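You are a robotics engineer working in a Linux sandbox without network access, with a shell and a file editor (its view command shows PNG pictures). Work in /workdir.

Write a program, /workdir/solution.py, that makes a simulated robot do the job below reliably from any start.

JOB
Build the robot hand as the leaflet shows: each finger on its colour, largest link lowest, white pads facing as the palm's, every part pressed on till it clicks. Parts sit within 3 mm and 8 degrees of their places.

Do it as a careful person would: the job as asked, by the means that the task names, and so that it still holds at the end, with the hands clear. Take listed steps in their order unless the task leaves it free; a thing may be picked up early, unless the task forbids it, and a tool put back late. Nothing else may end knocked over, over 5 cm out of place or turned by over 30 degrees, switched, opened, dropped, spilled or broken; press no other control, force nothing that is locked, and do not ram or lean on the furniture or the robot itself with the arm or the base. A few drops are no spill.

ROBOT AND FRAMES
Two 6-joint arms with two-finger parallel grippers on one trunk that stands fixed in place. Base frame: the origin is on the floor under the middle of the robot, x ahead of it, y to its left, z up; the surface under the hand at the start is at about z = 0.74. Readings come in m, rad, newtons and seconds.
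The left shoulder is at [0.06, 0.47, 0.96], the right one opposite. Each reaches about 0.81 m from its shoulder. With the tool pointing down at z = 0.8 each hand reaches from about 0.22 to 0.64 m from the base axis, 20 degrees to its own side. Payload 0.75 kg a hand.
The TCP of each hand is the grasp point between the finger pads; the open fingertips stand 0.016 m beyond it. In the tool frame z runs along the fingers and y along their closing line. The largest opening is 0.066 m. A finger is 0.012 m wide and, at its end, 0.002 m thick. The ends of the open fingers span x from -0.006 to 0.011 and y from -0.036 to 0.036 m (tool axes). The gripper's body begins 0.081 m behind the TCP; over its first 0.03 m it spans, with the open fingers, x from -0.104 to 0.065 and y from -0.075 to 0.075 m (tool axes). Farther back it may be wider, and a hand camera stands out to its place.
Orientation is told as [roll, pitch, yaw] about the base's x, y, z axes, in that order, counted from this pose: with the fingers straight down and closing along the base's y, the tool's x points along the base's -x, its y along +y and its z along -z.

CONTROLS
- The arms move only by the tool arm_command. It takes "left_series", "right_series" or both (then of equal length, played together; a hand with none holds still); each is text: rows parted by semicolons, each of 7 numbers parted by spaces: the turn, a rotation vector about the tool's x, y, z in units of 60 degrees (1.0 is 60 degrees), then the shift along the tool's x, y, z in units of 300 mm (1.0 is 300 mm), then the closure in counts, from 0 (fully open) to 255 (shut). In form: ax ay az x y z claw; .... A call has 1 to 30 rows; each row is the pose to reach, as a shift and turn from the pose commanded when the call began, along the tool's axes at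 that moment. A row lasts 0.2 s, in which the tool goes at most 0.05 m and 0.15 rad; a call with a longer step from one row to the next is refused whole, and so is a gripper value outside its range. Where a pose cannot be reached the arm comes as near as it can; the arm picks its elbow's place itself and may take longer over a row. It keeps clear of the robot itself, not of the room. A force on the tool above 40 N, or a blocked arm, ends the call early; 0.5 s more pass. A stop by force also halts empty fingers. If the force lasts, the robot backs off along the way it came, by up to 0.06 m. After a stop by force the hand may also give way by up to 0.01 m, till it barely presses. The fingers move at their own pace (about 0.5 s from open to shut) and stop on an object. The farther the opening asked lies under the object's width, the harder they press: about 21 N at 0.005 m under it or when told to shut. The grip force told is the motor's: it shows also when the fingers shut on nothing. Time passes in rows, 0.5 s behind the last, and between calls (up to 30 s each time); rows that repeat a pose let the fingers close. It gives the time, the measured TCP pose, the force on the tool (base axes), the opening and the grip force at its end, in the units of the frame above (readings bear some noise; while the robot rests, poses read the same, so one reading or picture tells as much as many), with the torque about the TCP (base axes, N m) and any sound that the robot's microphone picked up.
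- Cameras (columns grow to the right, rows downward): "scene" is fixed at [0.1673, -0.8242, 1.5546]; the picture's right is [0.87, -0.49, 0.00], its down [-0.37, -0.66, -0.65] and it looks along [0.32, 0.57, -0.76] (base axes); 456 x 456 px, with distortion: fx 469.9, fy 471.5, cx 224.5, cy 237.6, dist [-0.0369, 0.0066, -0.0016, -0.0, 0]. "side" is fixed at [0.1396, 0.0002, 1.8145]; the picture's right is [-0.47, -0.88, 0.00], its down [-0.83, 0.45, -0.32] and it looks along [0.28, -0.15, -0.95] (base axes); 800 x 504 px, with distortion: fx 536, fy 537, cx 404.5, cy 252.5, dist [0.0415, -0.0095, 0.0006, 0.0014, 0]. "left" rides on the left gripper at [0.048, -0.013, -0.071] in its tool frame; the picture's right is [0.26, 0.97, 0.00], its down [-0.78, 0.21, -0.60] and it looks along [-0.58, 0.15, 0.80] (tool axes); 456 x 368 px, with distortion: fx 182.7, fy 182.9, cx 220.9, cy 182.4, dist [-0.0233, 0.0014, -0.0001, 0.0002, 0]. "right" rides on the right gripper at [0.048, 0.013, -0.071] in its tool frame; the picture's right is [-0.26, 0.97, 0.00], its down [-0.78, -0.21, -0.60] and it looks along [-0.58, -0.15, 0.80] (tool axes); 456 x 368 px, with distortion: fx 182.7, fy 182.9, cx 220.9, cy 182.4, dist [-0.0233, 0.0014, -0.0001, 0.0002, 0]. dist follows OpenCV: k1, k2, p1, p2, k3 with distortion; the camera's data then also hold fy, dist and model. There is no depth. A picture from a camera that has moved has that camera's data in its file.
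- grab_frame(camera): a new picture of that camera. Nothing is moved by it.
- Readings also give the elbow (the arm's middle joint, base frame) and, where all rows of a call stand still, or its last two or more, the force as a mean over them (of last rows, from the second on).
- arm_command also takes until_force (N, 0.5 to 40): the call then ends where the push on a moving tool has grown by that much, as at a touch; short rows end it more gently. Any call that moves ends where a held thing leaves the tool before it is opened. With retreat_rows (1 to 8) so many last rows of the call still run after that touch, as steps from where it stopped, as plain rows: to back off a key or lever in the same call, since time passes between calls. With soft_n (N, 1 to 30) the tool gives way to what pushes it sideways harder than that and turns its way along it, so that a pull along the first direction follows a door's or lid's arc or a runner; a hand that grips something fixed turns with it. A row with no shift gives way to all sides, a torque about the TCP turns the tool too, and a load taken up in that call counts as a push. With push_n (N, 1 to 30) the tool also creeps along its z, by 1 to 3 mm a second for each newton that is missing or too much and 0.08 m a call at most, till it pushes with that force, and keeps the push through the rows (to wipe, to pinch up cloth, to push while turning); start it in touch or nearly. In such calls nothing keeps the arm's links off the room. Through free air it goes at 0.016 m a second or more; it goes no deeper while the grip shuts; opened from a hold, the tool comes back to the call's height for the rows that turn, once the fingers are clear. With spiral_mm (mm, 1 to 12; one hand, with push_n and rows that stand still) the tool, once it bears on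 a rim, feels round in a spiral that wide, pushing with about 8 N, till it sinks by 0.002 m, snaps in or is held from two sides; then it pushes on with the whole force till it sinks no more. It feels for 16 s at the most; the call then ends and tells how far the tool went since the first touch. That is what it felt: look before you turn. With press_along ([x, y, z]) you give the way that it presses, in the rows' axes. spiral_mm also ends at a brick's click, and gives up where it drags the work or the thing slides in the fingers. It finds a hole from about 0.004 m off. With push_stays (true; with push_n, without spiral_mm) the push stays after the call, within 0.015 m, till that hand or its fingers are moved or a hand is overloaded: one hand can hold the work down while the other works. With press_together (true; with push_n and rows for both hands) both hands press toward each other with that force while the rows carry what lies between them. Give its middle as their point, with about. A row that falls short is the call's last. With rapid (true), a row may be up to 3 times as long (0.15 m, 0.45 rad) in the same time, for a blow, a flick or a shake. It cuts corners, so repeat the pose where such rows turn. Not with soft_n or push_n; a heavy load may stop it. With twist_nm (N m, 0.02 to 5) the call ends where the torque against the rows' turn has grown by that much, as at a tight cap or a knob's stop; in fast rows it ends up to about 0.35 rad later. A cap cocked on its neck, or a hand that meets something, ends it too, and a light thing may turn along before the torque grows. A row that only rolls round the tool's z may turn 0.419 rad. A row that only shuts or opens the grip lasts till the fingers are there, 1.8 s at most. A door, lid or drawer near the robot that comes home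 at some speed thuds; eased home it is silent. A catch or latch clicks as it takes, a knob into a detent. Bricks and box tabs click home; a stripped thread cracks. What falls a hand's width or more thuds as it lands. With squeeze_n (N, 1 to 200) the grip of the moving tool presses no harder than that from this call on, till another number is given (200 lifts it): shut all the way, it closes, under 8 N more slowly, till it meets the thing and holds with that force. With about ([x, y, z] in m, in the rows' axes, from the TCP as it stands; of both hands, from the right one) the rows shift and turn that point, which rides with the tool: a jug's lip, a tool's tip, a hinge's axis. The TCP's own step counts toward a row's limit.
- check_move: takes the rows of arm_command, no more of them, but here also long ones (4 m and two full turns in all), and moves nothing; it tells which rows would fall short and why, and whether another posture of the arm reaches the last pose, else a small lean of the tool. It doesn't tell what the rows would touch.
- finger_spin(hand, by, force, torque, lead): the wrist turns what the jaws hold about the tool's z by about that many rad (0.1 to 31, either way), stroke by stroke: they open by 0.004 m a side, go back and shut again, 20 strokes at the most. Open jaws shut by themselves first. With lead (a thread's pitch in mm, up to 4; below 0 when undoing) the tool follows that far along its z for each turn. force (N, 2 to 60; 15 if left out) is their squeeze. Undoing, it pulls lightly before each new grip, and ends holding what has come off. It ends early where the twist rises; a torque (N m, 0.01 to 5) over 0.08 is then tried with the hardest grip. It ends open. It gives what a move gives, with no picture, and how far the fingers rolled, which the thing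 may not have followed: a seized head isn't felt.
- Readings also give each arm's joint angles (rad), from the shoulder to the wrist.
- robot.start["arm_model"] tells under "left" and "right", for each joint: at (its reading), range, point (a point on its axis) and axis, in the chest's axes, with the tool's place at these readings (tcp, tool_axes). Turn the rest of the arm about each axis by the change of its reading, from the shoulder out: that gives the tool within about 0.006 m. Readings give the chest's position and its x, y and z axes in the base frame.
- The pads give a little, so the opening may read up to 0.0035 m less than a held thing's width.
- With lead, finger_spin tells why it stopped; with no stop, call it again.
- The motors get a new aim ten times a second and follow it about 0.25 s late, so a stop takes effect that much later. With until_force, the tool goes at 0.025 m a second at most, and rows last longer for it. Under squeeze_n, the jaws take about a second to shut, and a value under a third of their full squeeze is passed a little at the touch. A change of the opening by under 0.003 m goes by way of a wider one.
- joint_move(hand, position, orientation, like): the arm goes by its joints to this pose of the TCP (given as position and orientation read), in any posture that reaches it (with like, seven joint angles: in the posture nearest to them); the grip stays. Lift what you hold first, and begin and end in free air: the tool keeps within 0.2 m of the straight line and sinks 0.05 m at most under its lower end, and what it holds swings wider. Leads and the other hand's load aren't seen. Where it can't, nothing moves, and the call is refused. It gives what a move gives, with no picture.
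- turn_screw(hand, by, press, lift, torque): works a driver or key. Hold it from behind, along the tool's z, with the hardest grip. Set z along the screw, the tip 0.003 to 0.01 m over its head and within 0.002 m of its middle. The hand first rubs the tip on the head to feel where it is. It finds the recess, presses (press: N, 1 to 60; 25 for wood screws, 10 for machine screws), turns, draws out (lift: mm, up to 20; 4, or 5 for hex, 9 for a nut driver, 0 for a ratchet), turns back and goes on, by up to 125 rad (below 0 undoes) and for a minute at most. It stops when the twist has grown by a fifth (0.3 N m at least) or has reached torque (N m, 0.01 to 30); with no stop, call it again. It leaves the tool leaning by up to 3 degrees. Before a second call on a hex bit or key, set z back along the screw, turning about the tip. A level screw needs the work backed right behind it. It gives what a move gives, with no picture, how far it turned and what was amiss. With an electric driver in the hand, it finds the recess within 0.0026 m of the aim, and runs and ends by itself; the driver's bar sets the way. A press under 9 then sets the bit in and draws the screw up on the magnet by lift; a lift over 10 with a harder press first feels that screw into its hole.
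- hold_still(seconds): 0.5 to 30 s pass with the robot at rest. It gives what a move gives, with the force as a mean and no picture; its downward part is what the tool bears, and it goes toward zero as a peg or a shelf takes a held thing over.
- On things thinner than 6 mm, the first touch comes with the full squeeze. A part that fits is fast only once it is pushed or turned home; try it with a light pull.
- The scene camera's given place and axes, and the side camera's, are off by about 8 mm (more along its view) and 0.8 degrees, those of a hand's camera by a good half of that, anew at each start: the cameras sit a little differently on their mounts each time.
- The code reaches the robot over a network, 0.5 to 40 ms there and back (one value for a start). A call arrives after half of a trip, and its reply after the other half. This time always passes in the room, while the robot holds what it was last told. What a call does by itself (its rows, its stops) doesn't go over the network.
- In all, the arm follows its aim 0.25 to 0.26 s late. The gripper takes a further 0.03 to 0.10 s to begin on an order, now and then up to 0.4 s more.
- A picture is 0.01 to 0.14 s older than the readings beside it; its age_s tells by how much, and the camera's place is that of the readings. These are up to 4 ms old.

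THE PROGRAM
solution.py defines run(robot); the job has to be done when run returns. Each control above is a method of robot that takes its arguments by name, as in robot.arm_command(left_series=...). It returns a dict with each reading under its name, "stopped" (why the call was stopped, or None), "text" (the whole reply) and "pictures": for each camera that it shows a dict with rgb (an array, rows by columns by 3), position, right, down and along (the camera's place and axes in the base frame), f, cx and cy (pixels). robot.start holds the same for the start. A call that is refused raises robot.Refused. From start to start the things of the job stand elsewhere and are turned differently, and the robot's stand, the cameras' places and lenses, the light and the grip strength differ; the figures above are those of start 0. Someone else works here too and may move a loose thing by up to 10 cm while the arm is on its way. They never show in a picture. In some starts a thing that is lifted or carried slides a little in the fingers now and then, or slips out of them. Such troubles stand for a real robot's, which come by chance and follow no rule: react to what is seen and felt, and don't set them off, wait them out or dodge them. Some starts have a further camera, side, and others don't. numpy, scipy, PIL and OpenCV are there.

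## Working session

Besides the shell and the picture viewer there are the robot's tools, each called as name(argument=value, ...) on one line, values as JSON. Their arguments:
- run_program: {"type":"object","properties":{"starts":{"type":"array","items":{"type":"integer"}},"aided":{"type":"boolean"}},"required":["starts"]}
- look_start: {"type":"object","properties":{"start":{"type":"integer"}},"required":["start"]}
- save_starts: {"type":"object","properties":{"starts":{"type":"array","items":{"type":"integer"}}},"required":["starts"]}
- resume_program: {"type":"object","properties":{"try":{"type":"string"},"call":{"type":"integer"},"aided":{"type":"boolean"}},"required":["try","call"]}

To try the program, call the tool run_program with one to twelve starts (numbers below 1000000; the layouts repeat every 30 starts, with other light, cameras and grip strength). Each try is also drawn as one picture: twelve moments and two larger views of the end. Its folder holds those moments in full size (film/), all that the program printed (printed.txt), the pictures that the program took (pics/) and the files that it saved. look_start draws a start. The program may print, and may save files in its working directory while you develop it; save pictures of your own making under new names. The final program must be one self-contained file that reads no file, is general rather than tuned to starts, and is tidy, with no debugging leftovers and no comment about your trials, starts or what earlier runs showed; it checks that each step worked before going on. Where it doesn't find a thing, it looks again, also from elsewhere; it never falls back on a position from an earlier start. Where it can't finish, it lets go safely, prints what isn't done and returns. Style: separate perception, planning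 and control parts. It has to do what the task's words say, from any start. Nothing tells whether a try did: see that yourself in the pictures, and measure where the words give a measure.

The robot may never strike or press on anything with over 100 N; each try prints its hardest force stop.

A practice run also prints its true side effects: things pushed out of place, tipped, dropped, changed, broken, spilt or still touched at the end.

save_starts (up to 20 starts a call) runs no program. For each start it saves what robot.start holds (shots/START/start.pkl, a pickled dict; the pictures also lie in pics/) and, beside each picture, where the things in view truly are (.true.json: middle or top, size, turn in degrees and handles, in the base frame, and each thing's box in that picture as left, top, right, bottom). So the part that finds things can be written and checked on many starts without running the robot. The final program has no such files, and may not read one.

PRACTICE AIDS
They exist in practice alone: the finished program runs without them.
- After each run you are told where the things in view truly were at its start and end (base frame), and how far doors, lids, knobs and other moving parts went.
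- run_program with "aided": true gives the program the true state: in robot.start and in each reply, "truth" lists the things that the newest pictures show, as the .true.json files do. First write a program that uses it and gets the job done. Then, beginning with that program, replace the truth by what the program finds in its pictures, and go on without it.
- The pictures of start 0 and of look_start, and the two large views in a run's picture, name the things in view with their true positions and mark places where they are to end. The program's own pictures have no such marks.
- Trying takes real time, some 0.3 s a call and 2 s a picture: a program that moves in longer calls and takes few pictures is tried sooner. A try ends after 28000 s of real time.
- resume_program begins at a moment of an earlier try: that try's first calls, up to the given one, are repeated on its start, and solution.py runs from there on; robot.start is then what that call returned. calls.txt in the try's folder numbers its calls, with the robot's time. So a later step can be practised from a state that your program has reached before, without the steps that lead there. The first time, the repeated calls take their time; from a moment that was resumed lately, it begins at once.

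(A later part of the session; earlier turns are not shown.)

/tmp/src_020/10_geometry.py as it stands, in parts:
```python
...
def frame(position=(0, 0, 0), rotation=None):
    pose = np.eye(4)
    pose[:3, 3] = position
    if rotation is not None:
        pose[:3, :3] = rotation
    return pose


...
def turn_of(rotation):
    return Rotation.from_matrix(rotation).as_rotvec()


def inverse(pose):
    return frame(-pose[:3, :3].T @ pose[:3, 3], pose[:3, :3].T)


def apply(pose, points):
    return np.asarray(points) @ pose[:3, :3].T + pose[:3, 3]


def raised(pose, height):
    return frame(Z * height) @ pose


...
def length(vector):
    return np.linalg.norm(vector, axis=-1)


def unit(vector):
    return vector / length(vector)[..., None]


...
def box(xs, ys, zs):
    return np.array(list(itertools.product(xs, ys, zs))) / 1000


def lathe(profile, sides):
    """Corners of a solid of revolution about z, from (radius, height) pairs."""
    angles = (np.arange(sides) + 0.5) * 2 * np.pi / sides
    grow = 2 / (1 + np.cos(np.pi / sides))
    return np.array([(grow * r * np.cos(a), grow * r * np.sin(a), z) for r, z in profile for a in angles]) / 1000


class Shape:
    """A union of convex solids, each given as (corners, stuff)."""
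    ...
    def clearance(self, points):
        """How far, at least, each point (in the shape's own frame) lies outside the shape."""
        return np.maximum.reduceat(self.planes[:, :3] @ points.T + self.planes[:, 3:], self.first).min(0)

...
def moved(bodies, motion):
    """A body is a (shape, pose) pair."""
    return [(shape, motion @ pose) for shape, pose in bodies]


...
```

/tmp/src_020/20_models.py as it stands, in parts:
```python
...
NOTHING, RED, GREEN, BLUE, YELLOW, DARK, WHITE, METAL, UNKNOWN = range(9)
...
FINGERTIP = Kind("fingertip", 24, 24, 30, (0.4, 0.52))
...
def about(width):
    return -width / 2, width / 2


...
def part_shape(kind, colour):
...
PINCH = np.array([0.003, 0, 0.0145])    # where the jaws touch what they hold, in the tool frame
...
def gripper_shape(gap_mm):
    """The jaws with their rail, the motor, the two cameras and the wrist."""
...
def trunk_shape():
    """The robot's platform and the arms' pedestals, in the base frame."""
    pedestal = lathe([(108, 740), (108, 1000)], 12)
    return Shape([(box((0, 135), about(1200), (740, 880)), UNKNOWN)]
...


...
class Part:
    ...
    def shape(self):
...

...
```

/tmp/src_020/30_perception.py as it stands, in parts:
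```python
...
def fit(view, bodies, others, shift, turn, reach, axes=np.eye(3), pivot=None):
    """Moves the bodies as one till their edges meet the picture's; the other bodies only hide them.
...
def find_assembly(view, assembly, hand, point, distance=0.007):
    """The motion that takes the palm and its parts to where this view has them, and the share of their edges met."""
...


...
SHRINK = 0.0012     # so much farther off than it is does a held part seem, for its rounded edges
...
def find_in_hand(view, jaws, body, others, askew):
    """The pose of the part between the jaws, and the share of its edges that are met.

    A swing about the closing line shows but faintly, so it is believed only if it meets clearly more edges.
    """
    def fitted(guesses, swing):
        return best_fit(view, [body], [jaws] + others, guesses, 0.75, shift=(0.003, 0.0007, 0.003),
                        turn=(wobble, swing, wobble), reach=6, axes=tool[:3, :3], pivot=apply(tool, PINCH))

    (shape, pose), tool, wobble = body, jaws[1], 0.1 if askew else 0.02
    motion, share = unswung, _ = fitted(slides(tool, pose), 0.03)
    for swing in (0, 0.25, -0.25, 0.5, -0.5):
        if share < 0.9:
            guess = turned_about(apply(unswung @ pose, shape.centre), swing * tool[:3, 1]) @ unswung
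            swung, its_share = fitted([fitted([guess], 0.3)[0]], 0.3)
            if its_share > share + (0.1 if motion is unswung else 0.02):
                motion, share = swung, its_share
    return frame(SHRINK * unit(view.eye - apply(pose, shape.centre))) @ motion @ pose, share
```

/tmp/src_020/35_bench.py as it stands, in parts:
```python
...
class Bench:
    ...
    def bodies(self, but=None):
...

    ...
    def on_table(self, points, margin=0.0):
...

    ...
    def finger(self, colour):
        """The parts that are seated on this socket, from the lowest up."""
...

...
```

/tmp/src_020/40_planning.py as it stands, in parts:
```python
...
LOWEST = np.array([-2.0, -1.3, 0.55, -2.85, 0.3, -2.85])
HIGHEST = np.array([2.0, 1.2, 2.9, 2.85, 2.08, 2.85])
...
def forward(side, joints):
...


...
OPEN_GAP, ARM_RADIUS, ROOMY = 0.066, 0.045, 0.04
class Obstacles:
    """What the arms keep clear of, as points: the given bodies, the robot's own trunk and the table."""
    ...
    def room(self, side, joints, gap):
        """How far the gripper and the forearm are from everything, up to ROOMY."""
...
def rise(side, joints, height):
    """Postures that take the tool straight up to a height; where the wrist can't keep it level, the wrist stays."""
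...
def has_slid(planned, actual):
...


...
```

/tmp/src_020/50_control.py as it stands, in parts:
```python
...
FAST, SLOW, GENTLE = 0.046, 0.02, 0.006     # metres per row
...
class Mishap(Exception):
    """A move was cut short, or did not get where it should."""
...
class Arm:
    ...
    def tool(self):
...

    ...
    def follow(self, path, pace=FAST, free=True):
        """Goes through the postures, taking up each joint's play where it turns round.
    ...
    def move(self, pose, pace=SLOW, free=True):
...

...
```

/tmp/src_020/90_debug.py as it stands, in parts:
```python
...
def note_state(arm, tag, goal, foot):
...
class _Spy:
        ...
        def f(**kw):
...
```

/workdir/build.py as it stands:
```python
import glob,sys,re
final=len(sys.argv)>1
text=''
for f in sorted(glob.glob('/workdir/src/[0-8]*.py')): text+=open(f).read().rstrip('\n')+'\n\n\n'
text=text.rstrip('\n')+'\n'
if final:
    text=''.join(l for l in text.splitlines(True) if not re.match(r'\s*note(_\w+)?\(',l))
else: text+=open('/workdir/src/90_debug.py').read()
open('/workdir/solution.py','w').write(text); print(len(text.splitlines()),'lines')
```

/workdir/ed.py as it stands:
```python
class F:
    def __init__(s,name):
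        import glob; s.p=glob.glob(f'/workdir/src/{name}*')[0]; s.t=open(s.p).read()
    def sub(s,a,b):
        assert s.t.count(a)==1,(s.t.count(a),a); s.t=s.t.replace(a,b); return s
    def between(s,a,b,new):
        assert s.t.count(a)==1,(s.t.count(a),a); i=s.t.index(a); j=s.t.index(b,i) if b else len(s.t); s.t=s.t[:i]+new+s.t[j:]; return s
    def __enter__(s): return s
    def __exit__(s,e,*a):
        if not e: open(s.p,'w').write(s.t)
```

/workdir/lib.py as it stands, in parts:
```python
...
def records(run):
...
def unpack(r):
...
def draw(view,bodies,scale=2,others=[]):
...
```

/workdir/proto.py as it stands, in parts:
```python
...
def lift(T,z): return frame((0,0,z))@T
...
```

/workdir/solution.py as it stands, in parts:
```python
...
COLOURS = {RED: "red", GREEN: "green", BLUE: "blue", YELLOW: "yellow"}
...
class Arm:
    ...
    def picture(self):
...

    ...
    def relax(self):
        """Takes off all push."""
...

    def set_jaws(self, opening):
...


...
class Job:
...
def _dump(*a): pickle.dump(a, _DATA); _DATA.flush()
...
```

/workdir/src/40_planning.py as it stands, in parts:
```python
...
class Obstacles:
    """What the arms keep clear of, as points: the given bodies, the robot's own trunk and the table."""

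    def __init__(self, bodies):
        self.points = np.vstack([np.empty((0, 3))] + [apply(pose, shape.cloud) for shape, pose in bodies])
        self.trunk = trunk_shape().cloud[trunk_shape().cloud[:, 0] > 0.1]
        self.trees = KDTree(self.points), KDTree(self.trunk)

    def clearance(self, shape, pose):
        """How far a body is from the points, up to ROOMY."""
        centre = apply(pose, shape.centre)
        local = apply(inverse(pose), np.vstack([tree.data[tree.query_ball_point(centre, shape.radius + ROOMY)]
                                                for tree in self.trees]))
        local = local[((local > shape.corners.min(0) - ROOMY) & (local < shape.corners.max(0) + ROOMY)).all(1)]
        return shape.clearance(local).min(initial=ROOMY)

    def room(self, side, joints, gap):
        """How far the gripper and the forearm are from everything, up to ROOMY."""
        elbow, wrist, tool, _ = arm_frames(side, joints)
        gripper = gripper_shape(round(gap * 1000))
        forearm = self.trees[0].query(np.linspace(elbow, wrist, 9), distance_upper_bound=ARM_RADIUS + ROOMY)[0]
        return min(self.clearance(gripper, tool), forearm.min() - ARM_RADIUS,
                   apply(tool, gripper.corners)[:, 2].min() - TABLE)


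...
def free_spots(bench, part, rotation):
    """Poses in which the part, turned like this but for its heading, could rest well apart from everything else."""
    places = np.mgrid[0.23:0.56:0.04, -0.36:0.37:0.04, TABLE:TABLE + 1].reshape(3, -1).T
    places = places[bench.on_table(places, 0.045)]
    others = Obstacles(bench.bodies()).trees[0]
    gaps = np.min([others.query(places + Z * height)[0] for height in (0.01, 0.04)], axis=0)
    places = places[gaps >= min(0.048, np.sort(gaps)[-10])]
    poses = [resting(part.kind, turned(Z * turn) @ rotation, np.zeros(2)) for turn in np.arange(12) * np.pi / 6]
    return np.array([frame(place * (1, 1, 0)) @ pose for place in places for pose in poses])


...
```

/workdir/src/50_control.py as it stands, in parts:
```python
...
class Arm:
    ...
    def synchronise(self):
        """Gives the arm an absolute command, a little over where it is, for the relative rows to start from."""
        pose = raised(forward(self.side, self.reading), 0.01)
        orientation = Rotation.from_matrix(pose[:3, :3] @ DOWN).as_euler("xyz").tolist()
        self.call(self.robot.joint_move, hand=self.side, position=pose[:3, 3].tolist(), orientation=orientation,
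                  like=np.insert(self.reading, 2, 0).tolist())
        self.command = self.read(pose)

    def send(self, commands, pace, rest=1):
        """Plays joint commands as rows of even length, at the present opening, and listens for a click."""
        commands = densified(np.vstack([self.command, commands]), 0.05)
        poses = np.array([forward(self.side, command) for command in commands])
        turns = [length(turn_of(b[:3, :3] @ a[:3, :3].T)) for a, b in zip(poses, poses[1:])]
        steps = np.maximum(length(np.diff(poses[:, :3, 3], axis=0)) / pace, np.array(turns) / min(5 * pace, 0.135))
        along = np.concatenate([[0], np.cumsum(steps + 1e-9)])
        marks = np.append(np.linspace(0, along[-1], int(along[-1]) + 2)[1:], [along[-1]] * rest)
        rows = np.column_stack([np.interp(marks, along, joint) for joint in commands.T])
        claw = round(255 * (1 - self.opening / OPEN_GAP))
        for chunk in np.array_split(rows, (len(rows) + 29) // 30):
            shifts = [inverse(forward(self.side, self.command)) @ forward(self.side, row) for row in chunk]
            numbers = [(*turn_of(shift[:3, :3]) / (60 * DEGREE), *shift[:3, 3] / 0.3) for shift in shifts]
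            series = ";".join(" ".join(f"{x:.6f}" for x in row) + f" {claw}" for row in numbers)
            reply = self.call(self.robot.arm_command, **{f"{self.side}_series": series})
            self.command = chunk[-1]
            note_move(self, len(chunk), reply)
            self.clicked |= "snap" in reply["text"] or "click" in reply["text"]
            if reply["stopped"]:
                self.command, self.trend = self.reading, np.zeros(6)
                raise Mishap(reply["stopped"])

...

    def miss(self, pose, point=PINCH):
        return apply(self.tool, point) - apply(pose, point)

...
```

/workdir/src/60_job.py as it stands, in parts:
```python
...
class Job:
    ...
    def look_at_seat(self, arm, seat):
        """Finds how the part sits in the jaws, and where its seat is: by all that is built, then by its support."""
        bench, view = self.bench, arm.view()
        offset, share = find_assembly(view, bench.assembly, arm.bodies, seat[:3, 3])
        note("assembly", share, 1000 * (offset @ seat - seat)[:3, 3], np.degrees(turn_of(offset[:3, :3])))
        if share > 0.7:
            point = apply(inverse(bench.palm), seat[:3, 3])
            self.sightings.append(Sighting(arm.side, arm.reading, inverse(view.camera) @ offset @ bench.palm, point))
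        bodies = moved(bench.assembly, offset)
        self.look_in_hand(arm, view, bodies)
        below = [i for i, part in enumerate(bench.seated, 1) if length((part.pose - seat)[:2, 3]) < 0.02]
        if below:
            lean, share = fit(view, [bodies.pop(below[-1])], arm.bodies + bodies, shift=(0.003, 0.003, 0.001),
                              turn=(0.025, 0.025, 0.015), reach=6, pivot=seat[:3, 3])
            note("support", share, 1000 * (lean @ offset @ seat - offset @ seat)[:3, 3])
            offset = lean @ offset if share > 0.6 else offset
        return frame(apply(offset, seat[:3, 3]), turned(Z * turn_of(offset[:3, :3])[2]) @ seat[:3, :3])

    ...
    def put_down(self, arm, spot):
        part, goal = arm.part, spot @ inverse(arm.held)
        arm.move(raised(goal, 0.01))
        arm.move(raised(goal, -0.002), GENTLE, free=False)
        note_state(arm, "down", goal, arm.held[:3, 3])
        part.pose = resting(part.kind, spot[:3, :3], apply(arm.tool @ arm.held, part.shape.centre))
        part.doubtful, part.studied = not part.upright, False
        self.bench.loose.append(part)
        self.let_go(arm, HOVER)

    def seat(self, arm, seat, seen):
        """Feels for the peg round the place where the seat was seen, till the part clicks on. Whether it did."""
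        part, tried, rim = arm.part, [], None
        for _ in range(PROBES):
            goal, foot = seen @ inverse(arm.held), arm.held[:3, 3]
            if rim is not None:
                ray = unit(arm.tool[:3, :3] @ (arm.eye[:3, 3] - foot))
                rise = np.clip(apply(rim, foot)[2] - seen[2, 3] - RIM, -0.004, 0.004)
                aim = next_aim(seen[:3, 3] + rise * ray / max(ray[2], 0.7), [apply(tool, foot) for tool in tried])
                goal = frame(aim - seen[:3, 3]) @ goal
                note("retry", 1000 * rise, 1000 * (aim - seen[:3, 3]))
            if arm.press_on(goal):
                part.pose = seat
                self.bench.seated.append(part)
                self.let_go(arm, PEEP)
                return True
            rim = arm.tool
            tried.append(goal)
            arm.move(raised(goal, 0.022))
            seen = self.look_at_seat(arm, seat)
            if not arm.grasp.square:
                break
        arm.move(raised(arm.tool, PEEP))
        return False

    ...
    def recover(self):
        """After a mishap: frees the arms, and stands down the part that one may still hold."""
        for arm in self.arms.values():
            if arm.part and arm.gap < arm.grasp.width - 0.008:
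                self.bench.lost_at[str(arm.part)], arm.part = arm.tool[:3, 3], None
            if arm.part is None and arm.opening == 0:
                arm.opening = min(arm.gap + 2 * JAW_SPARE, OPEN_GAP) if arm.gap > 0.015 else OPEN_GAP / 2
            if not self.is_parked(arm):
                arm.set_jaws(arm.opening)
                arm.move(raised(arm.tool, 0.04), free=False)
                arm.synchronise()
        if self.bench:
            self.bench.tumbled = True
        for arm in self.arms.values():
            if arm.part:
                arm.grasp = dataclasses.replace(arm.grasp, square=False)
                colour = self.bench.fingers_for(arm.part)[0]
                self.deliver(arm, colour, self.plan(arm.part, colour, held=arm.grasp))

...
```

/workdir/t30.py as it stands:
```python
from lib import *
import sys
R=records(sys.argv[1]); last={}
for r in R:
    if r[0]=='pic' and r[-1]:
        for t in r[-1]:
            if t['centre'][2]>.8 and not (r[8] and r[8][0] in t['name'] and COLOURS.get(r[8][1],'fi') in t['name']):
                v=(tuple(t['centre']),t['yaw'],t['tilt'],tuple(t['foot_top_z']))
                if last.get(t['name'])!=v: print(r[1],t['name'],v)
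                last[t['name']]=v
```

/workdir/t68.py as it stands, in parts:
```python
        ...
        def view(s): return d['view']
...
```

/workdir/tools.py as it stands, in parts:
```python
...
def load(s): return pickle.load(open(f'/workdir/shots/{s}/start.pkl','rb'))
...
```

```bash
cd /workdir && for s in 29 1 3 13 5 7 11 17 21 25; do echo "== $s"; awk '/BENCH fingertip/{p=1;next} p' runs/020_start$s/log.txt | cut -c17-200 | grep -v END | awk -v s=$s '(s==29)||!/lean/||/STEP/{print;next} {match($0,/lean [a-z]+ \[[^]]*\]/); printf "%s ", substr($0,RSTART+5,RLENGTH-5)} END{print ""}'; done; python t30.py 020_start29 | grep -E "yellow" | tail -12
```

```text
== 29
p79 lean red [ 2.2 -0.5] [ 3.2  0.8 -0. ] 0.71 [ 1.  -0.6 -0. ] 0.93 [ 2.9 -0.9 -0.3] 0.94
p79 lean green [ 1.6 -0.8] [ 2.3 -0.1 -0.1] 0.71 [ 1.3 -0.6 -0.3] 0.86 [ 1.9 -1.4 -0.2] 0.86
p79 lean blue [0.6 0.1] [0.9 0.3 0. ] 0.82 [ 0.8  0.1 -0.1] 0.88 [ 1. -1.  0.] 0.89
p79 lean yellow [ 1.4 -0.5] [ 0.7 -0.9 -0.1] 0.92 [0.5 0.6 0.3] 0.87 [ 1.3 -0.4 -0. ] 0.83
p79 STEP fingertip left final cost 2.2 face 0 tilt -30 h 16 [428.7  -7.6 957.5]  upright [0. 0. 0. 0.]
p80 assembly 0.88 [-0.4 -0.6  0.3] [-2.2  0.5  0. ]
p80    shifted [-0.7  1.  -0.4] [0.1 0.  0.1] F [ 5.2 -5.6  0.5]
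p80    pressed [-1.   1.1 -0.7] [ 0.1 -0.2  0.1] F [ 2.4 -2.2 10.3]
 p83 lean red [ 1.2 -0.3] [2.8 1.9 0. ] 0.72 [ 0.9  0.2 -0. ] 0.95 [ 3.  -2.1 -0.2] 0.92
 p83 lean green [ 1.4 -1.7] [ 0.9  0.  -0.1] 0.68 [ 0.9 -0.6 -0.4] 0.86 [ 0.9 -3.4 -0.2] 0.82
 p83 lean blue [ 0.7 -0.5] [ 0.5 -0.3  0. ] 0.82 [ 1.  -0.3 -0.4] 0.86 [ 0.6 -2.7  0. ] 0.85
 p83 lean yellow [ 1.9 -0.5] [-0.4 -0.7 -0.1] 0.92 [-0.5  1.6  0.3] 0.87 [ 0.4 -0.4  0. ] 0.81
 p83 STEP fingertip right final cost 0.8 face 90 tilt -15 h 12 [428.2 -60.9 957.5]  upright [0. 0. 0. 0.]
 p84 assembly 0.75 [0.  0.6 0.8] [-1.4  1.7  0. ]
 p84    shifted [-0.4 -0.3 -2.8] [-0.2 -0.  -0.1] F [ 6.   4.9 -1.1]
 p84    pressed [ 0.  -0.6 -3. ] [ 0.2 -0.4 -0.2] F [0.6 2.2 9.7]
 p84 STEP fingertip right final cost 0.1 face 90 tilt -0 h 12 [ 429.3 -167.3  915. ]  upright [0. 0. 0. 0.]
 p85 assembly 0.86 [-1.8 -0.2  1.7] [-1.9  0.5  0. ]
 p85    shifted [-0.6  0.  -1.1] [ 0.1 -0.3 -0. ] F [ 3.6  3.3 -1.9]
 p85    pressed [-1.1  0.1 -1.1] [ 0.4 -0.5 -0.1] F [ 3.6  1.  12.3]
 p88 lean red [ 1.4 -0.3] [ 1.2  2.2 -0.1] 0.73 [1.1 0.2 0.2] 0.96 [ 2.  -1.6 -0.1] 0.93
 p88 lean green [ 1.3 -1.3] [ 1.8 -0.4 -0.1] 0.64 [ 2.4 -1.3  0. ] 0.88 [ 2.6 -3.3 -0.2] 0.84
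 p88 lean blue [ 0.6 -0.6] [ 0.1  0.4 -0. ] 0.86 [ 1.2 -0.5 -0.1] 0.88 [ 0.8 -2.3 -0. ] 0.86
 p88 lean yellow [-2.2 -0.5] [-3.4 -0.9 -0.2] 0.92 [-2.  -0.5  0.3] 0.90 [-1.5 -2.1 -0. ] 0.82
 p88 STEP fingertip right final cost 1.0 face 90 tilt -15 h 16 [428.1 -60.4 957.5]  upright [0. 0. 0. 0.]
 p89 assembly 0.75 [0.2 0.9 0.6] [-1.3  1.3  0. ]
 p89    shifted [ 0.8  1.3 -0.2] [-0.2 -0.2 -0.2] F [-1.1 -1.3  2.4]
 p89    pressed [ 0.1  0.  -0.5] [-0.3 -0.2 -0.2] F [-2.9 -1.8 15. ]
 p89 STEP fingertip right final cost 0.2 face -90 tilt -0 h 12 [ 425.2 -167.3  915. ]  upright [0. 0. 0. 0.]
 p90 assembly 0.90 [-1.8 -0.5  0. ] [2.2 0.5 0. ]
 p90    shifted [-0.   1.  -0.6] [-0.1  0.2  0.2] F [-3.6 -0.8 -0.3]
 p90    pressed [-0.5  0.8 -0.9] [-0.1  0.4  0.3] F [ 0.3 -1.5 19.4]
 p93 lean red [ 1.9 -0.1] [1.1 1.  0.1] 0.82 [0.6 0.1 0.3] 0.95 [ 1.8 -0.8 -0.1] 0.94
 p93 lean green [ 1.3 -0.2] [ 2.2  0.6 -0.2] 0.76 [ 1.8 -0.3 -0. ] 0.88 [ 2.4 -1.6 -0.1] 0.89
 p93 lean blue [ 0.7 -0.4] [0.  0.6 0.2] 0.94 [ 1.3 -0.6 -0.2] 0.88 [ 1.  -1.7  0. ] 0.91
 p93 lean yellow [-0.7 -0.8] [-1.6 -0.8 -0.4] 0.84 [-1.1 -0.2  0.3] 0.92 [-0.4 -1.6  0. ] 0.82

== 1
red [0.7 0.1] green [0.5 0. ] blue [ 0.3 -0.2] yellow [ 0.7 -0.2] 
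== 3
red [ 0.1 -0. ] green [ 0.1 -0.6] blue [0.5 1.2] yellow [-0.  -0.2] 
== 13
red [1.2 0.2] green [ 0.7 -1.4] blue [0.7 0.9] yellow [ 0.5 -0.2] 
== 5
red [ 0.7 -0.2] green [0.7 0.2] blue [ 1.6 -0.1] yellow [ 0.5 -0.2] 
== 7
red [-0.1  1.3] green [0.1 0.2] blue [1.3 0.3] yellow [0.5 0.2] 
== 11
red [ 1.  -0.1] green [ 0.5 -0.3] blue [1.  0.2] yellow [ 0.9 -0.1] 
== 17
red [0.4 0.2] green [0.5 0.1] blue [ 0.7 -0.3] yellow [ 0.7 -0.5] 
== 21
red [-0.1 -0. ] green [ 0.9 -0.6] blue [-0.  -0.1] yellow [ 0.5 -0.2] 
== 25
red [0.5 0.8] green [0.6 0. ] blue [ 1.3 -0.2] yellow [ 0.9 -0.5] 
44 yellow knuckle ((0.427, -0.168, 0.82), -90.0, 0, (0.792, 0.849))
44 yellow long link ((0.427, -0.168, 0.862), -91.0, 0, (0.838, 0.885))
52 yellow long link ((0.427, -0.168, 0.861), -91.0, 0, (0.838, 0.885))
52 yellow short link ((0.424, -0.168, 0.892), -90.0, 0, (0.874, 0.91))
66 yellow knuckle ((0.427, -0.168, 0.821), -90.0, 0, (0.792, 0.849))
66 yellow short link ((0.424, -0.168, 0.892), -91.0, 0, (0.874, 0.91))
86 yellow knuckle ((0.427, -0.168, 0.821), -90.0, 2, (0.792, 0.85))
86 yellow long link ((0.425, -0.168, 0.862), -91.0, 2, (0.838, 0.886))
86 yellow short link ((0.42, -0.168, 0.892), -91.0, 3, (0.874, 0.911))
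91 yellow knuckle ((0.427, -0.168, 0.821), -90.0, 1, (0.792, 0.85))
91 yellow long link ((0.426, -0.168, 0.862), -91.0, 2, (0.838, 0.886))
91 yellow short link ((0.421, -0.168, 0.892), -91.0, 2, (0.874, 0.911))
```

```bash
cd /workdir && cat > t70.py <<'E'
from lib import *
import sys
np.set_printoptions(linewidth=200,suppress=True,precision=1)
run=sys.argv[1]; lo,hi=int(sys.argv[2]),int(sys.argv[3]); p=0; err={}
for r in records(run):
    if r[0]=='pic':
        p=r[1]; err[r[2]]=r[5]
        if lo<=p<=hi+1: print('pic',p,[(t['name'][:8],t['centre'],t['tilt']) for t in r[-1] if t['centre'][2]>.88 and ('tip' in t['name'] or 'short' in t['name']) and abs(t['centre'][1]-float(sys.argv[4]))<.02])
    if r[0]=='move' and lo<=p<=hi:
        _,n,side,cmd,rd=r[:5]; t=forward(side,rd+err[side]); print(n,side,1000*apply(t,PINCH),np.degrees(rd-cmd),np.array(r[7]),'gap %.1f'%(1000*r[9]))
E
OMP_NUM_THREADS=1 python t70.py 020_start29 85 85 -0.168;  OMP_NUM_THREADS=1 python t70.py 020_start29 90 90 -0.168
```

```text
pic 85 [('fingerti', [0.425, -0.168, 0.914], 0), ('yellow s', [0.424, -0.168, 0.892], 0)]
505 right [ 428.  -167.7  925. ] [-0.3  0.2  0.1 -0.1  0.2 -0.1] [1.2 0.7 1.5] gap 35.8
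506 right [ 428.1 -166.6  913.7] [-0.3  0.6 -0.5 -0.1  0.6 -0.4] [1.4 0.2 1.1] gap 35.8
507 right [ 428.  -166.5  912.7] [-0.3  0.6 -0.4 -0.   0.4 -0.3] [1.5 0.7 7.6] gap 22.4
508 right [ 426.7 -167.5  912.6] [-0.4  2.  -0.  -0.1 -0.1 -0.5] [ 3.6  3.3 -1.9] gap 22.1
509 right [ 426.3 -167.4  912.6] [-0.5  0.1 -0.7 -0.1 -0.1 -0.3] [ 3.6  1.  12.3] gap 22.1
510 right [ 426.6 -167.2  912.6] [-0.1  1.3  0.1 -0.1  0.2 -0.1] [2.  1.  1.3] gap 22.1
511 right [ 427.3 -167.2  913. ] [-0.2  1.2  0.2 -0.1 -0.1 -0.2] [1.9 2.  0.3] gap 35.1
512 right [ 427.1 -167.4  947.9] [-0.1  1.9  1.1 -0.1 -0.3 -0.3] [ 0.3  0.6 -2.9] gap 35.1
513 right [ 356.3 -143.1 1003.3] [-0.3  1.4 -0.   0.9  0.2 -1. ] [ 2.3  2.7 -0.3] gap 66.1
pic 86 [('fingerti', [0.42, -0.168, 0.914], 3), ('yellow s', [0.42, -0.168, 0.892], 3)]
pic 90 [('fingerti', [0.42, -0.168, 0.914], 3), ('yellow s', [0.42, -0.168, 0.892], 3)]
533 right [ 424.1 -167.6  924. ] [-0.3  0.3 -0.2  0.1  0.2 -0.2] [1.  0.  1.1] gap 36.0
534 right [ 422.8 -166.9  911.8] [-0.1  0.4 -0.3 -0.   0.4 -0.2] [-0.1  0.1  0.5] gap 36.0
535 right [ 422.9 -166.5  911. ] [-0.1  0.4 -0.   0.  -0.1 -0.1] [1.1 2.  8.3] gap 22.6
536 right [ 423.5 -166.8  911.4] [0.3 0.3 1.  0.1 0.  0. ] [-3.6 -0.8 -0.3] gap 22.6
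537 right [ 423.  -167.   911.1] [-0.7 -1.3 -0.8 -0.3 -0.2 -0.2] [ 0.3 -1.5 19.4] gap 22.6
538 right [ 423.3 -167.   911.1] [-0.   1.2  0.2  0.   0.1 -0.1] [2.3 1.3 2. ] gap 22.6
539 right [ 423.3 -167.2  911.2] [-0.1  1.2  0.2  0.   0.2 -0.1] [1.4 0.8 0.6] gap 35.6
540 right [ 423.1 -168.   946.8] [-0.   2.   0.8 -0.1  0.1 -0.1] [-0.3  0.7 -2. ] gap 35.6
541 right [338.8 -87.4 938. ] [-0.2  0.1  0.3  0.4 -0.1 -0.1] [-0.3  0.8  0.8] gap 65.9
pic 91 [('fingerti', [0.422, -0.168, 0.914], 2), ('yellow s', [0.421, -0.168, 0.892], 2)]
```

```bash
cd /workdir && cat > t71.py <<'E'
from lib import *
np.set_printoptions(linewidth=200,suppress=True,precision=1)
ims=[]
for r in records('020_start29'):
    if r[0]=='pic' and r[1] in (85,90):
        d=unpack(r); b=d['bench']; v=d['view']; f=b.finger(YELLOW); tip=f[-1]
        off,sh=find_assembly(v,b.assembly,[d['jaws']],tip.centre); print(r[1],'palm',1000*b.palm[:3,3],'asm',sh,1000*apply(off,tip.centre),np.degrees(turn_of(off[:3,:3])))
        oth=moved([x for x in b.assembly if all(x[1] is not p.pose for p in f)],off)
        m,s=fit(v,moved([tip.body],off),[d['jaws']]+oth+moved([p.body for p in f[:-1]],off),shift=0.004,turn=0.01,reach=9); print(' tip',s,1000*apply(m@off,tip.centre))
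        ims.append(draw(v,moved(b.assembly,off)+[d['jaws']]))
cv2.imwrite('/tmp/s.png',np.hstack([i[:, 130:830] for i in ims]))
E
OMP_NUM_THREADS=1 python t71.py; grep calibrated runs/020_start29/log.txt | cut -c1-220
```

```text
85 palm [426.8 -59.1 740.6] asm 0.8615472056131681 [ 427.4 -167.5  916.7] [-0.3 -0.4 -0.6]
 tip 1.0 [ 427.2 -168.   916.3]
90 palm [426.8 -59.1 740.6] asm 0.8958861950724838 [ 423.4 -167.8  915. ] [-0.1 -0.5 -1.1]
 tip 0.7986660853028293 [ 423.  -167.7  914.7]
 199 123.9 c43 p17 calibrated l n8 med 0.9 max 1.9 [ 0.2  0.1 -0.4  0.1  0.8  4.8] r n7 med 0.9 max 1.4 [ 0.3 -0.1  0.2 -0.7 -1.2  1.9] [425.8 -59.3 740.6]
 209 123.9 c43 p17 calibrated l n9 med 1.0 max 2.0 [ 0.2  0.1 -0.4  0.1  0.8  4.7] r n8 med 0.9 max 1.3 [ 0.3 -0.1  0.2 -0.7 -1.2  1.8] [425.7 -59.2 740.5]
 839 422.8 c177 p41 calibrated l n11 med 1.1 max 1.9 [ 0.2  0.  -0.3  0.1  0.8  4.7] r n11 med 0.7 max 1.8 [ 0.3 -0.2  0.3 -0.7 -1.2  1.9] [426.2 -59.5 740.6]
1047 564.1 c254 p49 calibrated l n11 med 1.1 max 1.9 [ 0.3  0.  -0.3  0.1  0.8  4.7] r n15 med 0.8 max 1.8 [ 0.3 -0.2  0.2 -0.7 -1.2  1.9] [426.5 -59.3 740.6]
1344 757.6 c364 p62 calibrated l n11 med 1.1 max 1.9 [ 0.3  0.  -0.3  0.1  0.8  4.8] r n19 med 1.0 max 1.8 [ 0.3 -0.1  0.2 -0.7 -1.2  1.9] [426.7 -59.1 740.6]
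1675 951.5 c465 p76 calibrated l n15 med 1.3 max 2.4 [ 0.3  0.  -0.3  0.1  0.8  4.7] r n21 med 0.9 max 1.9 [ 0.3 -0.1  0.2 -0.7 -1.2  2. ] [426.8 -59.1 740.6]
```

View /tmp/s.png

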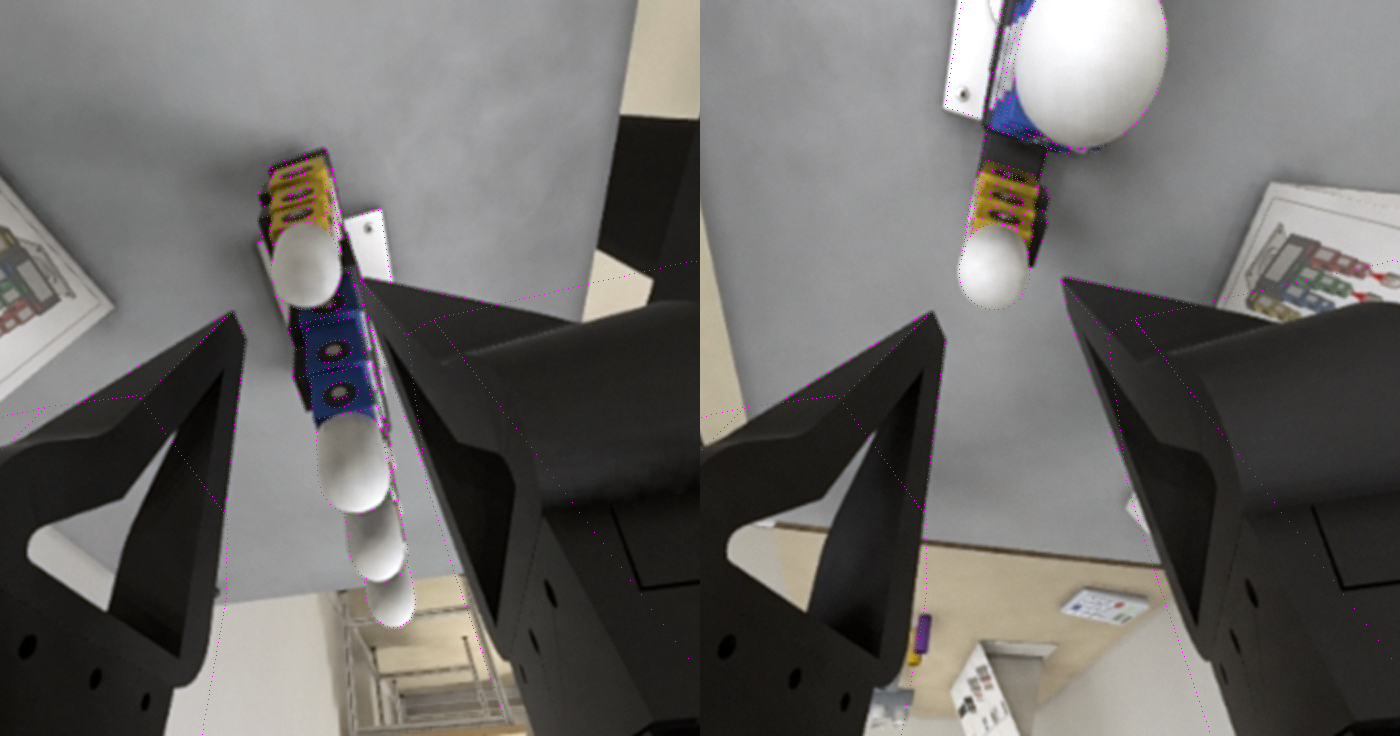

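```bash
cd /workdir && python - <<'E'
from ed import F
with F('20') as f:
    f.between('def trunk_shape():','@functools.cache\ndef unseen_shape','''def trunk_shape():
    """The robot's platform and the arms' pedestals, with the berth that the arms give them; in the base frame."""
    pedestal = lathe([(125, 740), (125, 1000)], 12)
    return Shape([(box((0, 183), about(1200), (740, 844)), UNKNOWN)]
                 + [(pedestal + (0.06, y, 0), UNKNOWN) for y in (-0.47, 0.47)])


''')
E
cat > t72.py <<'E'
from lib import *
np.set_printoptions(linewidth=200,suppress=True,precision=0)
B,F=pickle.load(open('probe2.pkl','rb')); g=gripper_shape(40); ob=Obstacles([])
def cl(p): return 1000*ob.clearance(g,p)
def cl2(p): return 1000*trunk_shape().clearance(apply(p,g.cloud)).min()
for f in cl,cl2:
  for nm,L in(('boundary',B),('free',F)):
    for mid in(1,0):
        print(nm,mid,np.percentile([f(b[1]) for b in L if (abs(b[1][1,3])<0.27)==mid],[0,10,50,90,97,100]))
print(len(ob.trunk),len(g.cloud))
E
OMP_NUM_THREADS=1 python t72.py; sed -n '/^SHRINK/,/^def find_in_hand/p' src/30_perception.py; cat src/35_bench.py
```

```text
boundary 1 [-16.  -6.   1.   5.   8.  15.]
boundary 0 [-26.  -6.   1.   9.  12.  14.]
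free 1 [-5. -1.  8. 31. 34. 37.]
free 0 [-37.  -9.   2.  19.  25.  28.]
boundary 1 [-25. -14.  -4.   3.   4.   6.]
boundary 0 [-46. -15.  -4.   2.   4.   6.]
free 1 [-16.  -5.   6.  31.  35.  38.]
free 0 [-50. -26.  -3.  17.  23.  27.]
736 2580
SHRINK = 0.0012     # so much farther off than it is does a held part seem, for its rounded edges


def slides(tool, pose):
    """Ways in which a held part may have shifted since it had this pose, the smallest first."""
    pinch, (x, y, z) = apply(tool, PINCH), tool[:3, :3].T
    face = max([*pose[:3, :3].T, *-pose[:3, :3].T], key=lambda normal: normal @ y)
    squared = turned_about(pinch, np.cross(face, y))
    down = unit(y[2] * y - Z + 1e-6 * z)
    ways = sorted(itertools.product((0, 1, -1), (0, 1, -1, 2, 3)), key=length)
    return [np.eye(4)] + [frame(0.006 * (aside * np.cross(down, y) + sunk * down)) @ squared for aside, sunk in ways]


def find_in_hand(view, jaws, body, others, askew):
# ---- What is known of the bench --------------------------------------------------------------------------------------

class Bench:
    """The palm, the leaflet, and the parts: those that are loose and those that are seated."""

    def __init__(self, palm, leaflet):
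        self.palm, self.leaflet = palm, leaflet
        self.loose, self.seated = [], []
        self.tumbled = False
        self.lost_at = {}       # by name, where a part was last known before it went missing
        cells = np.mgrid[TABLE_FROM[0] + 0.06:TABLE_TO[0] - 0.05:0.05, TABLE_FROM[1] + 0.03:0.3:0.05, 0.02:1]
        self.cells = apply(palm, cells.reshape(3, -1).T)
        self.sighted = np.zeros(len(self.cells), bool)

    @property
    def assembly(self):
        return [(palm_shape(), self.palm)] + [part.body for part in self.seated]

    @property
    def fixtures(self):
        return self.assembly + ([] if self.leaflet is None else [(leaflet_shape(), self.leaflet)])

    def bodies(self, but=None):
        return self.fixtures + [part.body for part in self.loose if part is not but]

    def move_palm(self, palm):
        for part in self.seated:
            part.pose = palm @ inverse(self.palm) @ part.pose
        self.palm = palm

    def lean(self, colour, shift):
        """Tilts a finger about its socket, so that its top part shifts by this much."""
        parts, socket = self.finger(colour), seat_of(self.palm, colour, KNUCKLE)[:3, 3]
        motion = turned_about(socket, np.cross(Z, shift) / (parts[-1].centre - socket)[2])
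        for part in parts:
            part.pose = motion @ part.pose

    def offset_of(self, colour):
        """How far the top part of a finger stands beside its place."""
        top = self.finger(colour)[-1]
        return (top.centre - apply(seat_of(self.palm, colour, top.kind), top.shape.centre)) * (1, 1, 0)

    def on_table(self, points, margin=0.0):
        local = apply(inverse(self.palm), points)[..., :2]
        return ((local > TABLE_FROM + margin) & (local < TABLE_TO - margin)).all(-1)

    def candidates(self, kind, colour):
        """The loose parts that could go on this seat, the best seen first."""
        parts = [part for part in self.loose
                 if part.kind is kind and part.colour in (colour, WHITE) and not part.hopeless]
        return sorted(parts, key=lambda part: -part.weight)[:len(self.open_seats(kind)) if kind is FINGERTIP else 1]

    def finger(self, colour):
        """The parts that are seated on this socket, from the lowest up."""
        socket = seat_of(self.palm, colour, KNUCKLE)
        return [part for part in self.seated if length((part.pose - socket)[:2, 3]) < 0.015]

    def open_seats(self, kind):
        """The colours of the fingers that still lack this kind of part, in the order in which they are built."""
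        return [colour for colour in (YELLOW, BLUE, GREEN, RED) if len(self.finger(colour)) <= LAYERS.index(kind)]

    def fingers_for(self, part):
        return [colour for colour in self.open_seats(part.kind) if part.colour in (colour, WHITE)]

    def wanted(self):
        """The loose parts that have a seat waiting."""
        return [part for part in self.loose
                if any(part in self.candidates(part.kind, colour) for colour in self.fingers_for(part))]

    def complete(self, weight):
        """Whether every part that is still needed has been seen at least this well."""
        return all(sum(part.weight > weight for part in self.candidates(kind, colour))
                   >= (len(self.open_seats(kind)) if kind is FINGERTIP else 1)
                   for kind in LAYERS for colour in self.open_seats(kind))

    def observe(self, view, hand):
        """Brings the loose parts up to date with a view; hand is the bodies at the camera. Gives the open mask."""
        mask = view.open_mask(hand + self.fixtures)
        places = [(colour, point) for colour, point in seeds(view, mask) if self.on_table(point) and in_reach(point)]
        due = [part for part in self.loose
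               if length(part.centre - view.eye) < 0.33 and free_share(view, mask, part) > 0.95]
        places += [(part.colour, part.centre) for part in due
                   if all(colour != part.colour or length(point - part.centre) > 0.015 for colour, point in places)]
        found = find_parts(view, mask, places, 0.36 if self.tumbled else 0)
        for known in due:
            sight = known.centre - view.eye
            covered = cast([part.body for part in found], view.eye, unit(sight)[None])[0][0] < length(sight) - 0.03
            if not covered and all(length((part.centre - known.centre)[:2]) > 0.025 for part in found):
                known.weight /= 2
                if known.weight < 0.3 or is_gone(view, mask, known):
                    note("gone", str(known), 1000 * known.centre, known.weight)
                    self.loose.remove(known)
                    self.lost_at[str(known)] = known.centre
        for part in found:
            self.merge(part, 0.018 + 0.03 * length(part.centre - view.eye))
        self.sighted |= (sample(mask, view.project(self.cells)[None])[0] > 0.9) & (length(self.cells - view.eye) < 0.42)
        return mask

    def merge(self, part, reach):
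        def apart(other):
            return length((part.centre - other.centre)[:2]) - 0.01 * (str(other) == str(part))

        part.doubtful = self.tumbled
        known = min(self.loose, key=apart, default=None)
        if known is None or apart(known) > reach:
            self.loose.append(part)
            return
        better, turn = part.weight > min(0.8 * known.weight, 12), heading(part.pose[:3, 0] @ known.pose[:3, :3])
        quarters = round(turn / (np.pi / 2))
        if (str(known) == str(part) and known.upright and part.upright and apart(known) < 0.008
                and (part.kind is FINGERTIP or abs(turn - quarters * np.pi / 2) < 25 * DEGREE)):
            votes = known.votes + np.roll(part.votes, quarters)
            if better:
                known.pose, known.weight = quarter_turned(part.pose, -quarters), part.weight
            best = votes.argmax()
            known.pose, known.votes = quarter_turned(known.pose, best), np.roll(votes - votes[best], -best)
        elif known.studied and known.colour == part.colour and length((part.centre - known.centre)[:2]) < 0.012:
            known.weight = max(known.weight, part.weight)
        elif better:
            vars(known).update(vars(part))
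```

```bash
cd /workdir && python - <<'E'
from ed import F
with F('20') as f:
    f.sub('lathe([(125, 740), (125, 1000)], 12)','lathe([(120, 740), (120, 1000)], 12)')
with F('40') as f:
    f.between('    """What the arms keep clear of, as points','    def room(self','''    """What the arms keep clear of: the given bodies, the robot's own trunk and the table."""

    def __init__(self, bodies):
        self.tree = KDTree(np.vstack([np.empty((0, 3))] + [apply(pose, shape.cloud) for shape, pose in bodies]))

    def clearance(self, shape, pose):
        """How far a body is from the bodies and the trunk, up to ROOMY."""
        centre, trunk = apply(pose, shape.centre), trunk_shape()
        local = apply(inverse(pose), self.tree.data[self.tree.query_ball_point(centre, shape.radius + ROOMY)])
        local = local[((local > shape.corners.min(0) - ROOMY) & (local < shape.corners.max(0) + ROOMY)).all(1)]
        clearance, front = shape.clearance(local).min(initial=ROOMY), trunk.corners[:, 0].max() + ROOMY
        if apply(pose, shape.corners)[:, 0].min() < front:
            points = apply(pose, shape.cloud)
            clearance = trunk.clearance(points[points[:, 0] < front]).min(initial=clearance)
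        return clearance

''')
    f.sub('self.trees[0].query(np.linspace','self.tree.query(np.linspace')
    f.sub('Obstacles(bench.bodies()).trees[0]','Obstacles(bench.bodies()).tree')
    f.sub('''    places = places[bench.on_table(places, 0.045)]
''','''    places = places[bench.on_table(places, 0.045)]
    for shunned in bench.shunned:
        places = places[length((places - shunned)[:, :2]) > 0.06]
''')
with F('35') as f:
    f.sub('''went missing
''','''went missing
        self.shunned = []       # places where a part could not be put down
''')
with F('30') as f:
    f.sub("SHRINK = 0.0012     # so much farther off than it is does a held part seem, for its rounded edges","SHRINK = 0.001      # so much farther off than it is does a held link seem, for its rounded edges")
    f.sub("    return frame(SHRINK * unit(view.eye - apply(pose, shape.centre))) @ motion @ pose, share",
          "    shrink = 0 if shape is part_shape(FINGERTIP, WHITE) else SHRINK\n    return frame(shrink * unit(view.eye - apply(pose, shape.centre))) @ motion @ pose, share")
with F('50') as f:
    f.sub('''            if reply["stopped"]:
                self.command, self.trend = self.reading, np.zeros(6)
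                raise Mishap(reply["stopped"])''','''            if reply["stopped"] or "out of reach" in reply["text"]:
                self.command, self.trend = self.reading, np.zeros(6)
                raise Mishap(reply["stopped"] or "a pose is out of the arm's reach")''')
    f.sub('''        pose = raised(forward(self.side, self.reading), 0.01)
''','''        higher = rise(self.side, self.reading, forward(self.side, self.reading)[2, 3] + 0.01)[-1]
        pose = forward(self.side, np.clip(higher, LOWEST - 0.03, HIGHEST + 0.03))
''')
    f.sub('''    def miss(self''','''    def lift(self, height):
        self.follow(rise(self.side, self.joints, self.tool[2, 3] + height), SLOW, free=False)

    def miss(self''')
with F('60') as f:
    f.sub("shift=(0.003, 0.003, 0.001),","shift=(0.003, 0.003, 0.0003),")
    f.sub("                arm.move(raised(arm.tool, 0.04), free=False)\n","                arm.lift(0.04)\n")
    f.sub('''        arm.move(raised(goal, 0.01))
        arm.move(raised(goal, -0.002), GENTLE, free=False)
        note_state(arm, "down", goal, arm.held[:3, 3])
''','''        self.bench.shunned.append(spot[:3, 3])
        arm.move(raised(goal, 0.01))
        arm.move(raised(goal, -0.002), GENTLE, free=False)
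        note_state(arm, "down", goal, arm.held[:3, 3])
        if arm.miss(goal)[2] > 0.008:
            raise Mishap("the part does not come down on the table")
        self.bench.shunned.pop()
''')
    f.sub('''        part, tried, rim = arm.part, [], None
''','''        part, grasp, tried, rim = arm.part, arm.grasp, [], None
''')
    f.sub('''            if not arm.grasp.square:
                break
''','''            if not arm.grasp.square or has_slid(grasp, arm.grasp):
                break
''')
E
grep -n "trees\|\.points\b\|\.trunk" src/*.py t29.py; grep -n "part_shape(" src/30_perception.py | head; sed -n '/^class Part/,/^def /p' src/30_perception.py | head -50; cat t29.py
```

```text
335:    shape, rays = part_shape(kind, RED), unit(points - eye).reshape(-1, 3)
394:        height = apply(resting(kind, rotation, point), part_shape(kind, RED).centre)[2]
446:    height = apply(resting(kind, rotation, point), part_shape(kind, RED).centre)[2]
559:    shrink = 0 if shape is part_shape(FINGERTIP, WHITE) else SHRINK
from t28 import *
LF=pickle.load(open('leaflets.pkl','rb'))
def sim(s):
    palm,P=world(s); B=Bench(palm,LF[s]); B.loose=P; t0=time.time(); out=''; worst=0
    tilt=lambda st:'%.0f%s'%(np.degrees(np.arccos(-st.grasp.tool[2,2])),'' if st.grasp.square else '*')
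    for kind in LAYERS:
        out+=' |'
        for p in B.wanted():
            if length(p.centre-palm[:3,3])<0.3:
                later=obstacles_at_turn_of(B,p); a=taking_cost(p,later,square_grasps(p.kind))
                if a>2.5:
                  c=taking_cost(p,Obstacles(B.bodies(but=p)),square_grasps(p.kind))
                  if a>=c+1:
                    st=plan(B,p,seat_of(palm,B.fingers_for(p)[0],p.kind),lambda g:0,None,later)
                    out+=' [%s %.1f/%.1f %s]'%(p.kind.name[:2],c,a,'%s c%.1f'%(tilt(st),st.cost) if st else 'NONE')
                    if st: p.pose=st.target
        n=0
        while B.open_seats(kind) and n<14:
            n+=1
            for c in B.open_seats(kind):
                steps=[(plan(B,p,seat_of(palm,c,kind),lambda g:0),p) for p in B.candidates(kind,c)]; steps=[x for x in steps if x[0]]
                if steps: break
            if not steps: out+=' STUCK'; B.loose=[p for p in B.loose if p.kind is not kind]; break
            st,p=min(steps,key=lambda x:x[0].cost); p.pose=st.target
            if st.final: B.loose.remove(p); B.seated.append(p); out+=' %s%s'%(st.grasp.side[0].upper(),tilt(st)); worst=max(worst,st.cost)
            else: out+=' %s%s>'%(st.grasp.side[0],tilt(st))
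    print(s,'worst %.1f t %.0f'%(worst,time.time()-t0),out,flush=True)
if __name__=='__main__':
    for s in map(int,sys.argv[1:]): sim(s)
```

```bash
cd /workdir && python - <<'E'
from ed import F
with F('30') as f:
    f.sub("    shrink = 0 if shape is part_shape(FINGERTIP, WHITE) else SHRINK\n","    shrink = SHRINK if shape.stuff[0] in COLOURS else 0\n")
E
python build.py && cat >> solution.py <<'E'

_ns = note_state
def note_state(arm, tag, goal, foot):
    _ns(arm, tag, goal, foot)
    if tag.split()[0] in ('above', 'on', 'press', 'flatten'):
        _dump('tag', tag, goal, arm.force); arm.picture()
_lg = Job.let_go
def _let_go(self, arm, height):
    if arm.tool[2, 3] < 0.8: return _lg(self, arm, height)
    arm.relax(); _dump('tag', 'relaxed', None, arm.force); arm.picture()
    arm.part = None
    arm.set_jaws(arm.grasp.gap); _dump('tag', 'open', None, arm.force); arm.picture()
    arm.move(raised(arm.tool, height))
Job.let_go = _let_go
E
(OMP_NUM_THREADS=1 timeout 3000 python t29.py $(seq 0 29) > t29.out 2>&1 &)
```

```text
2265 lines
```

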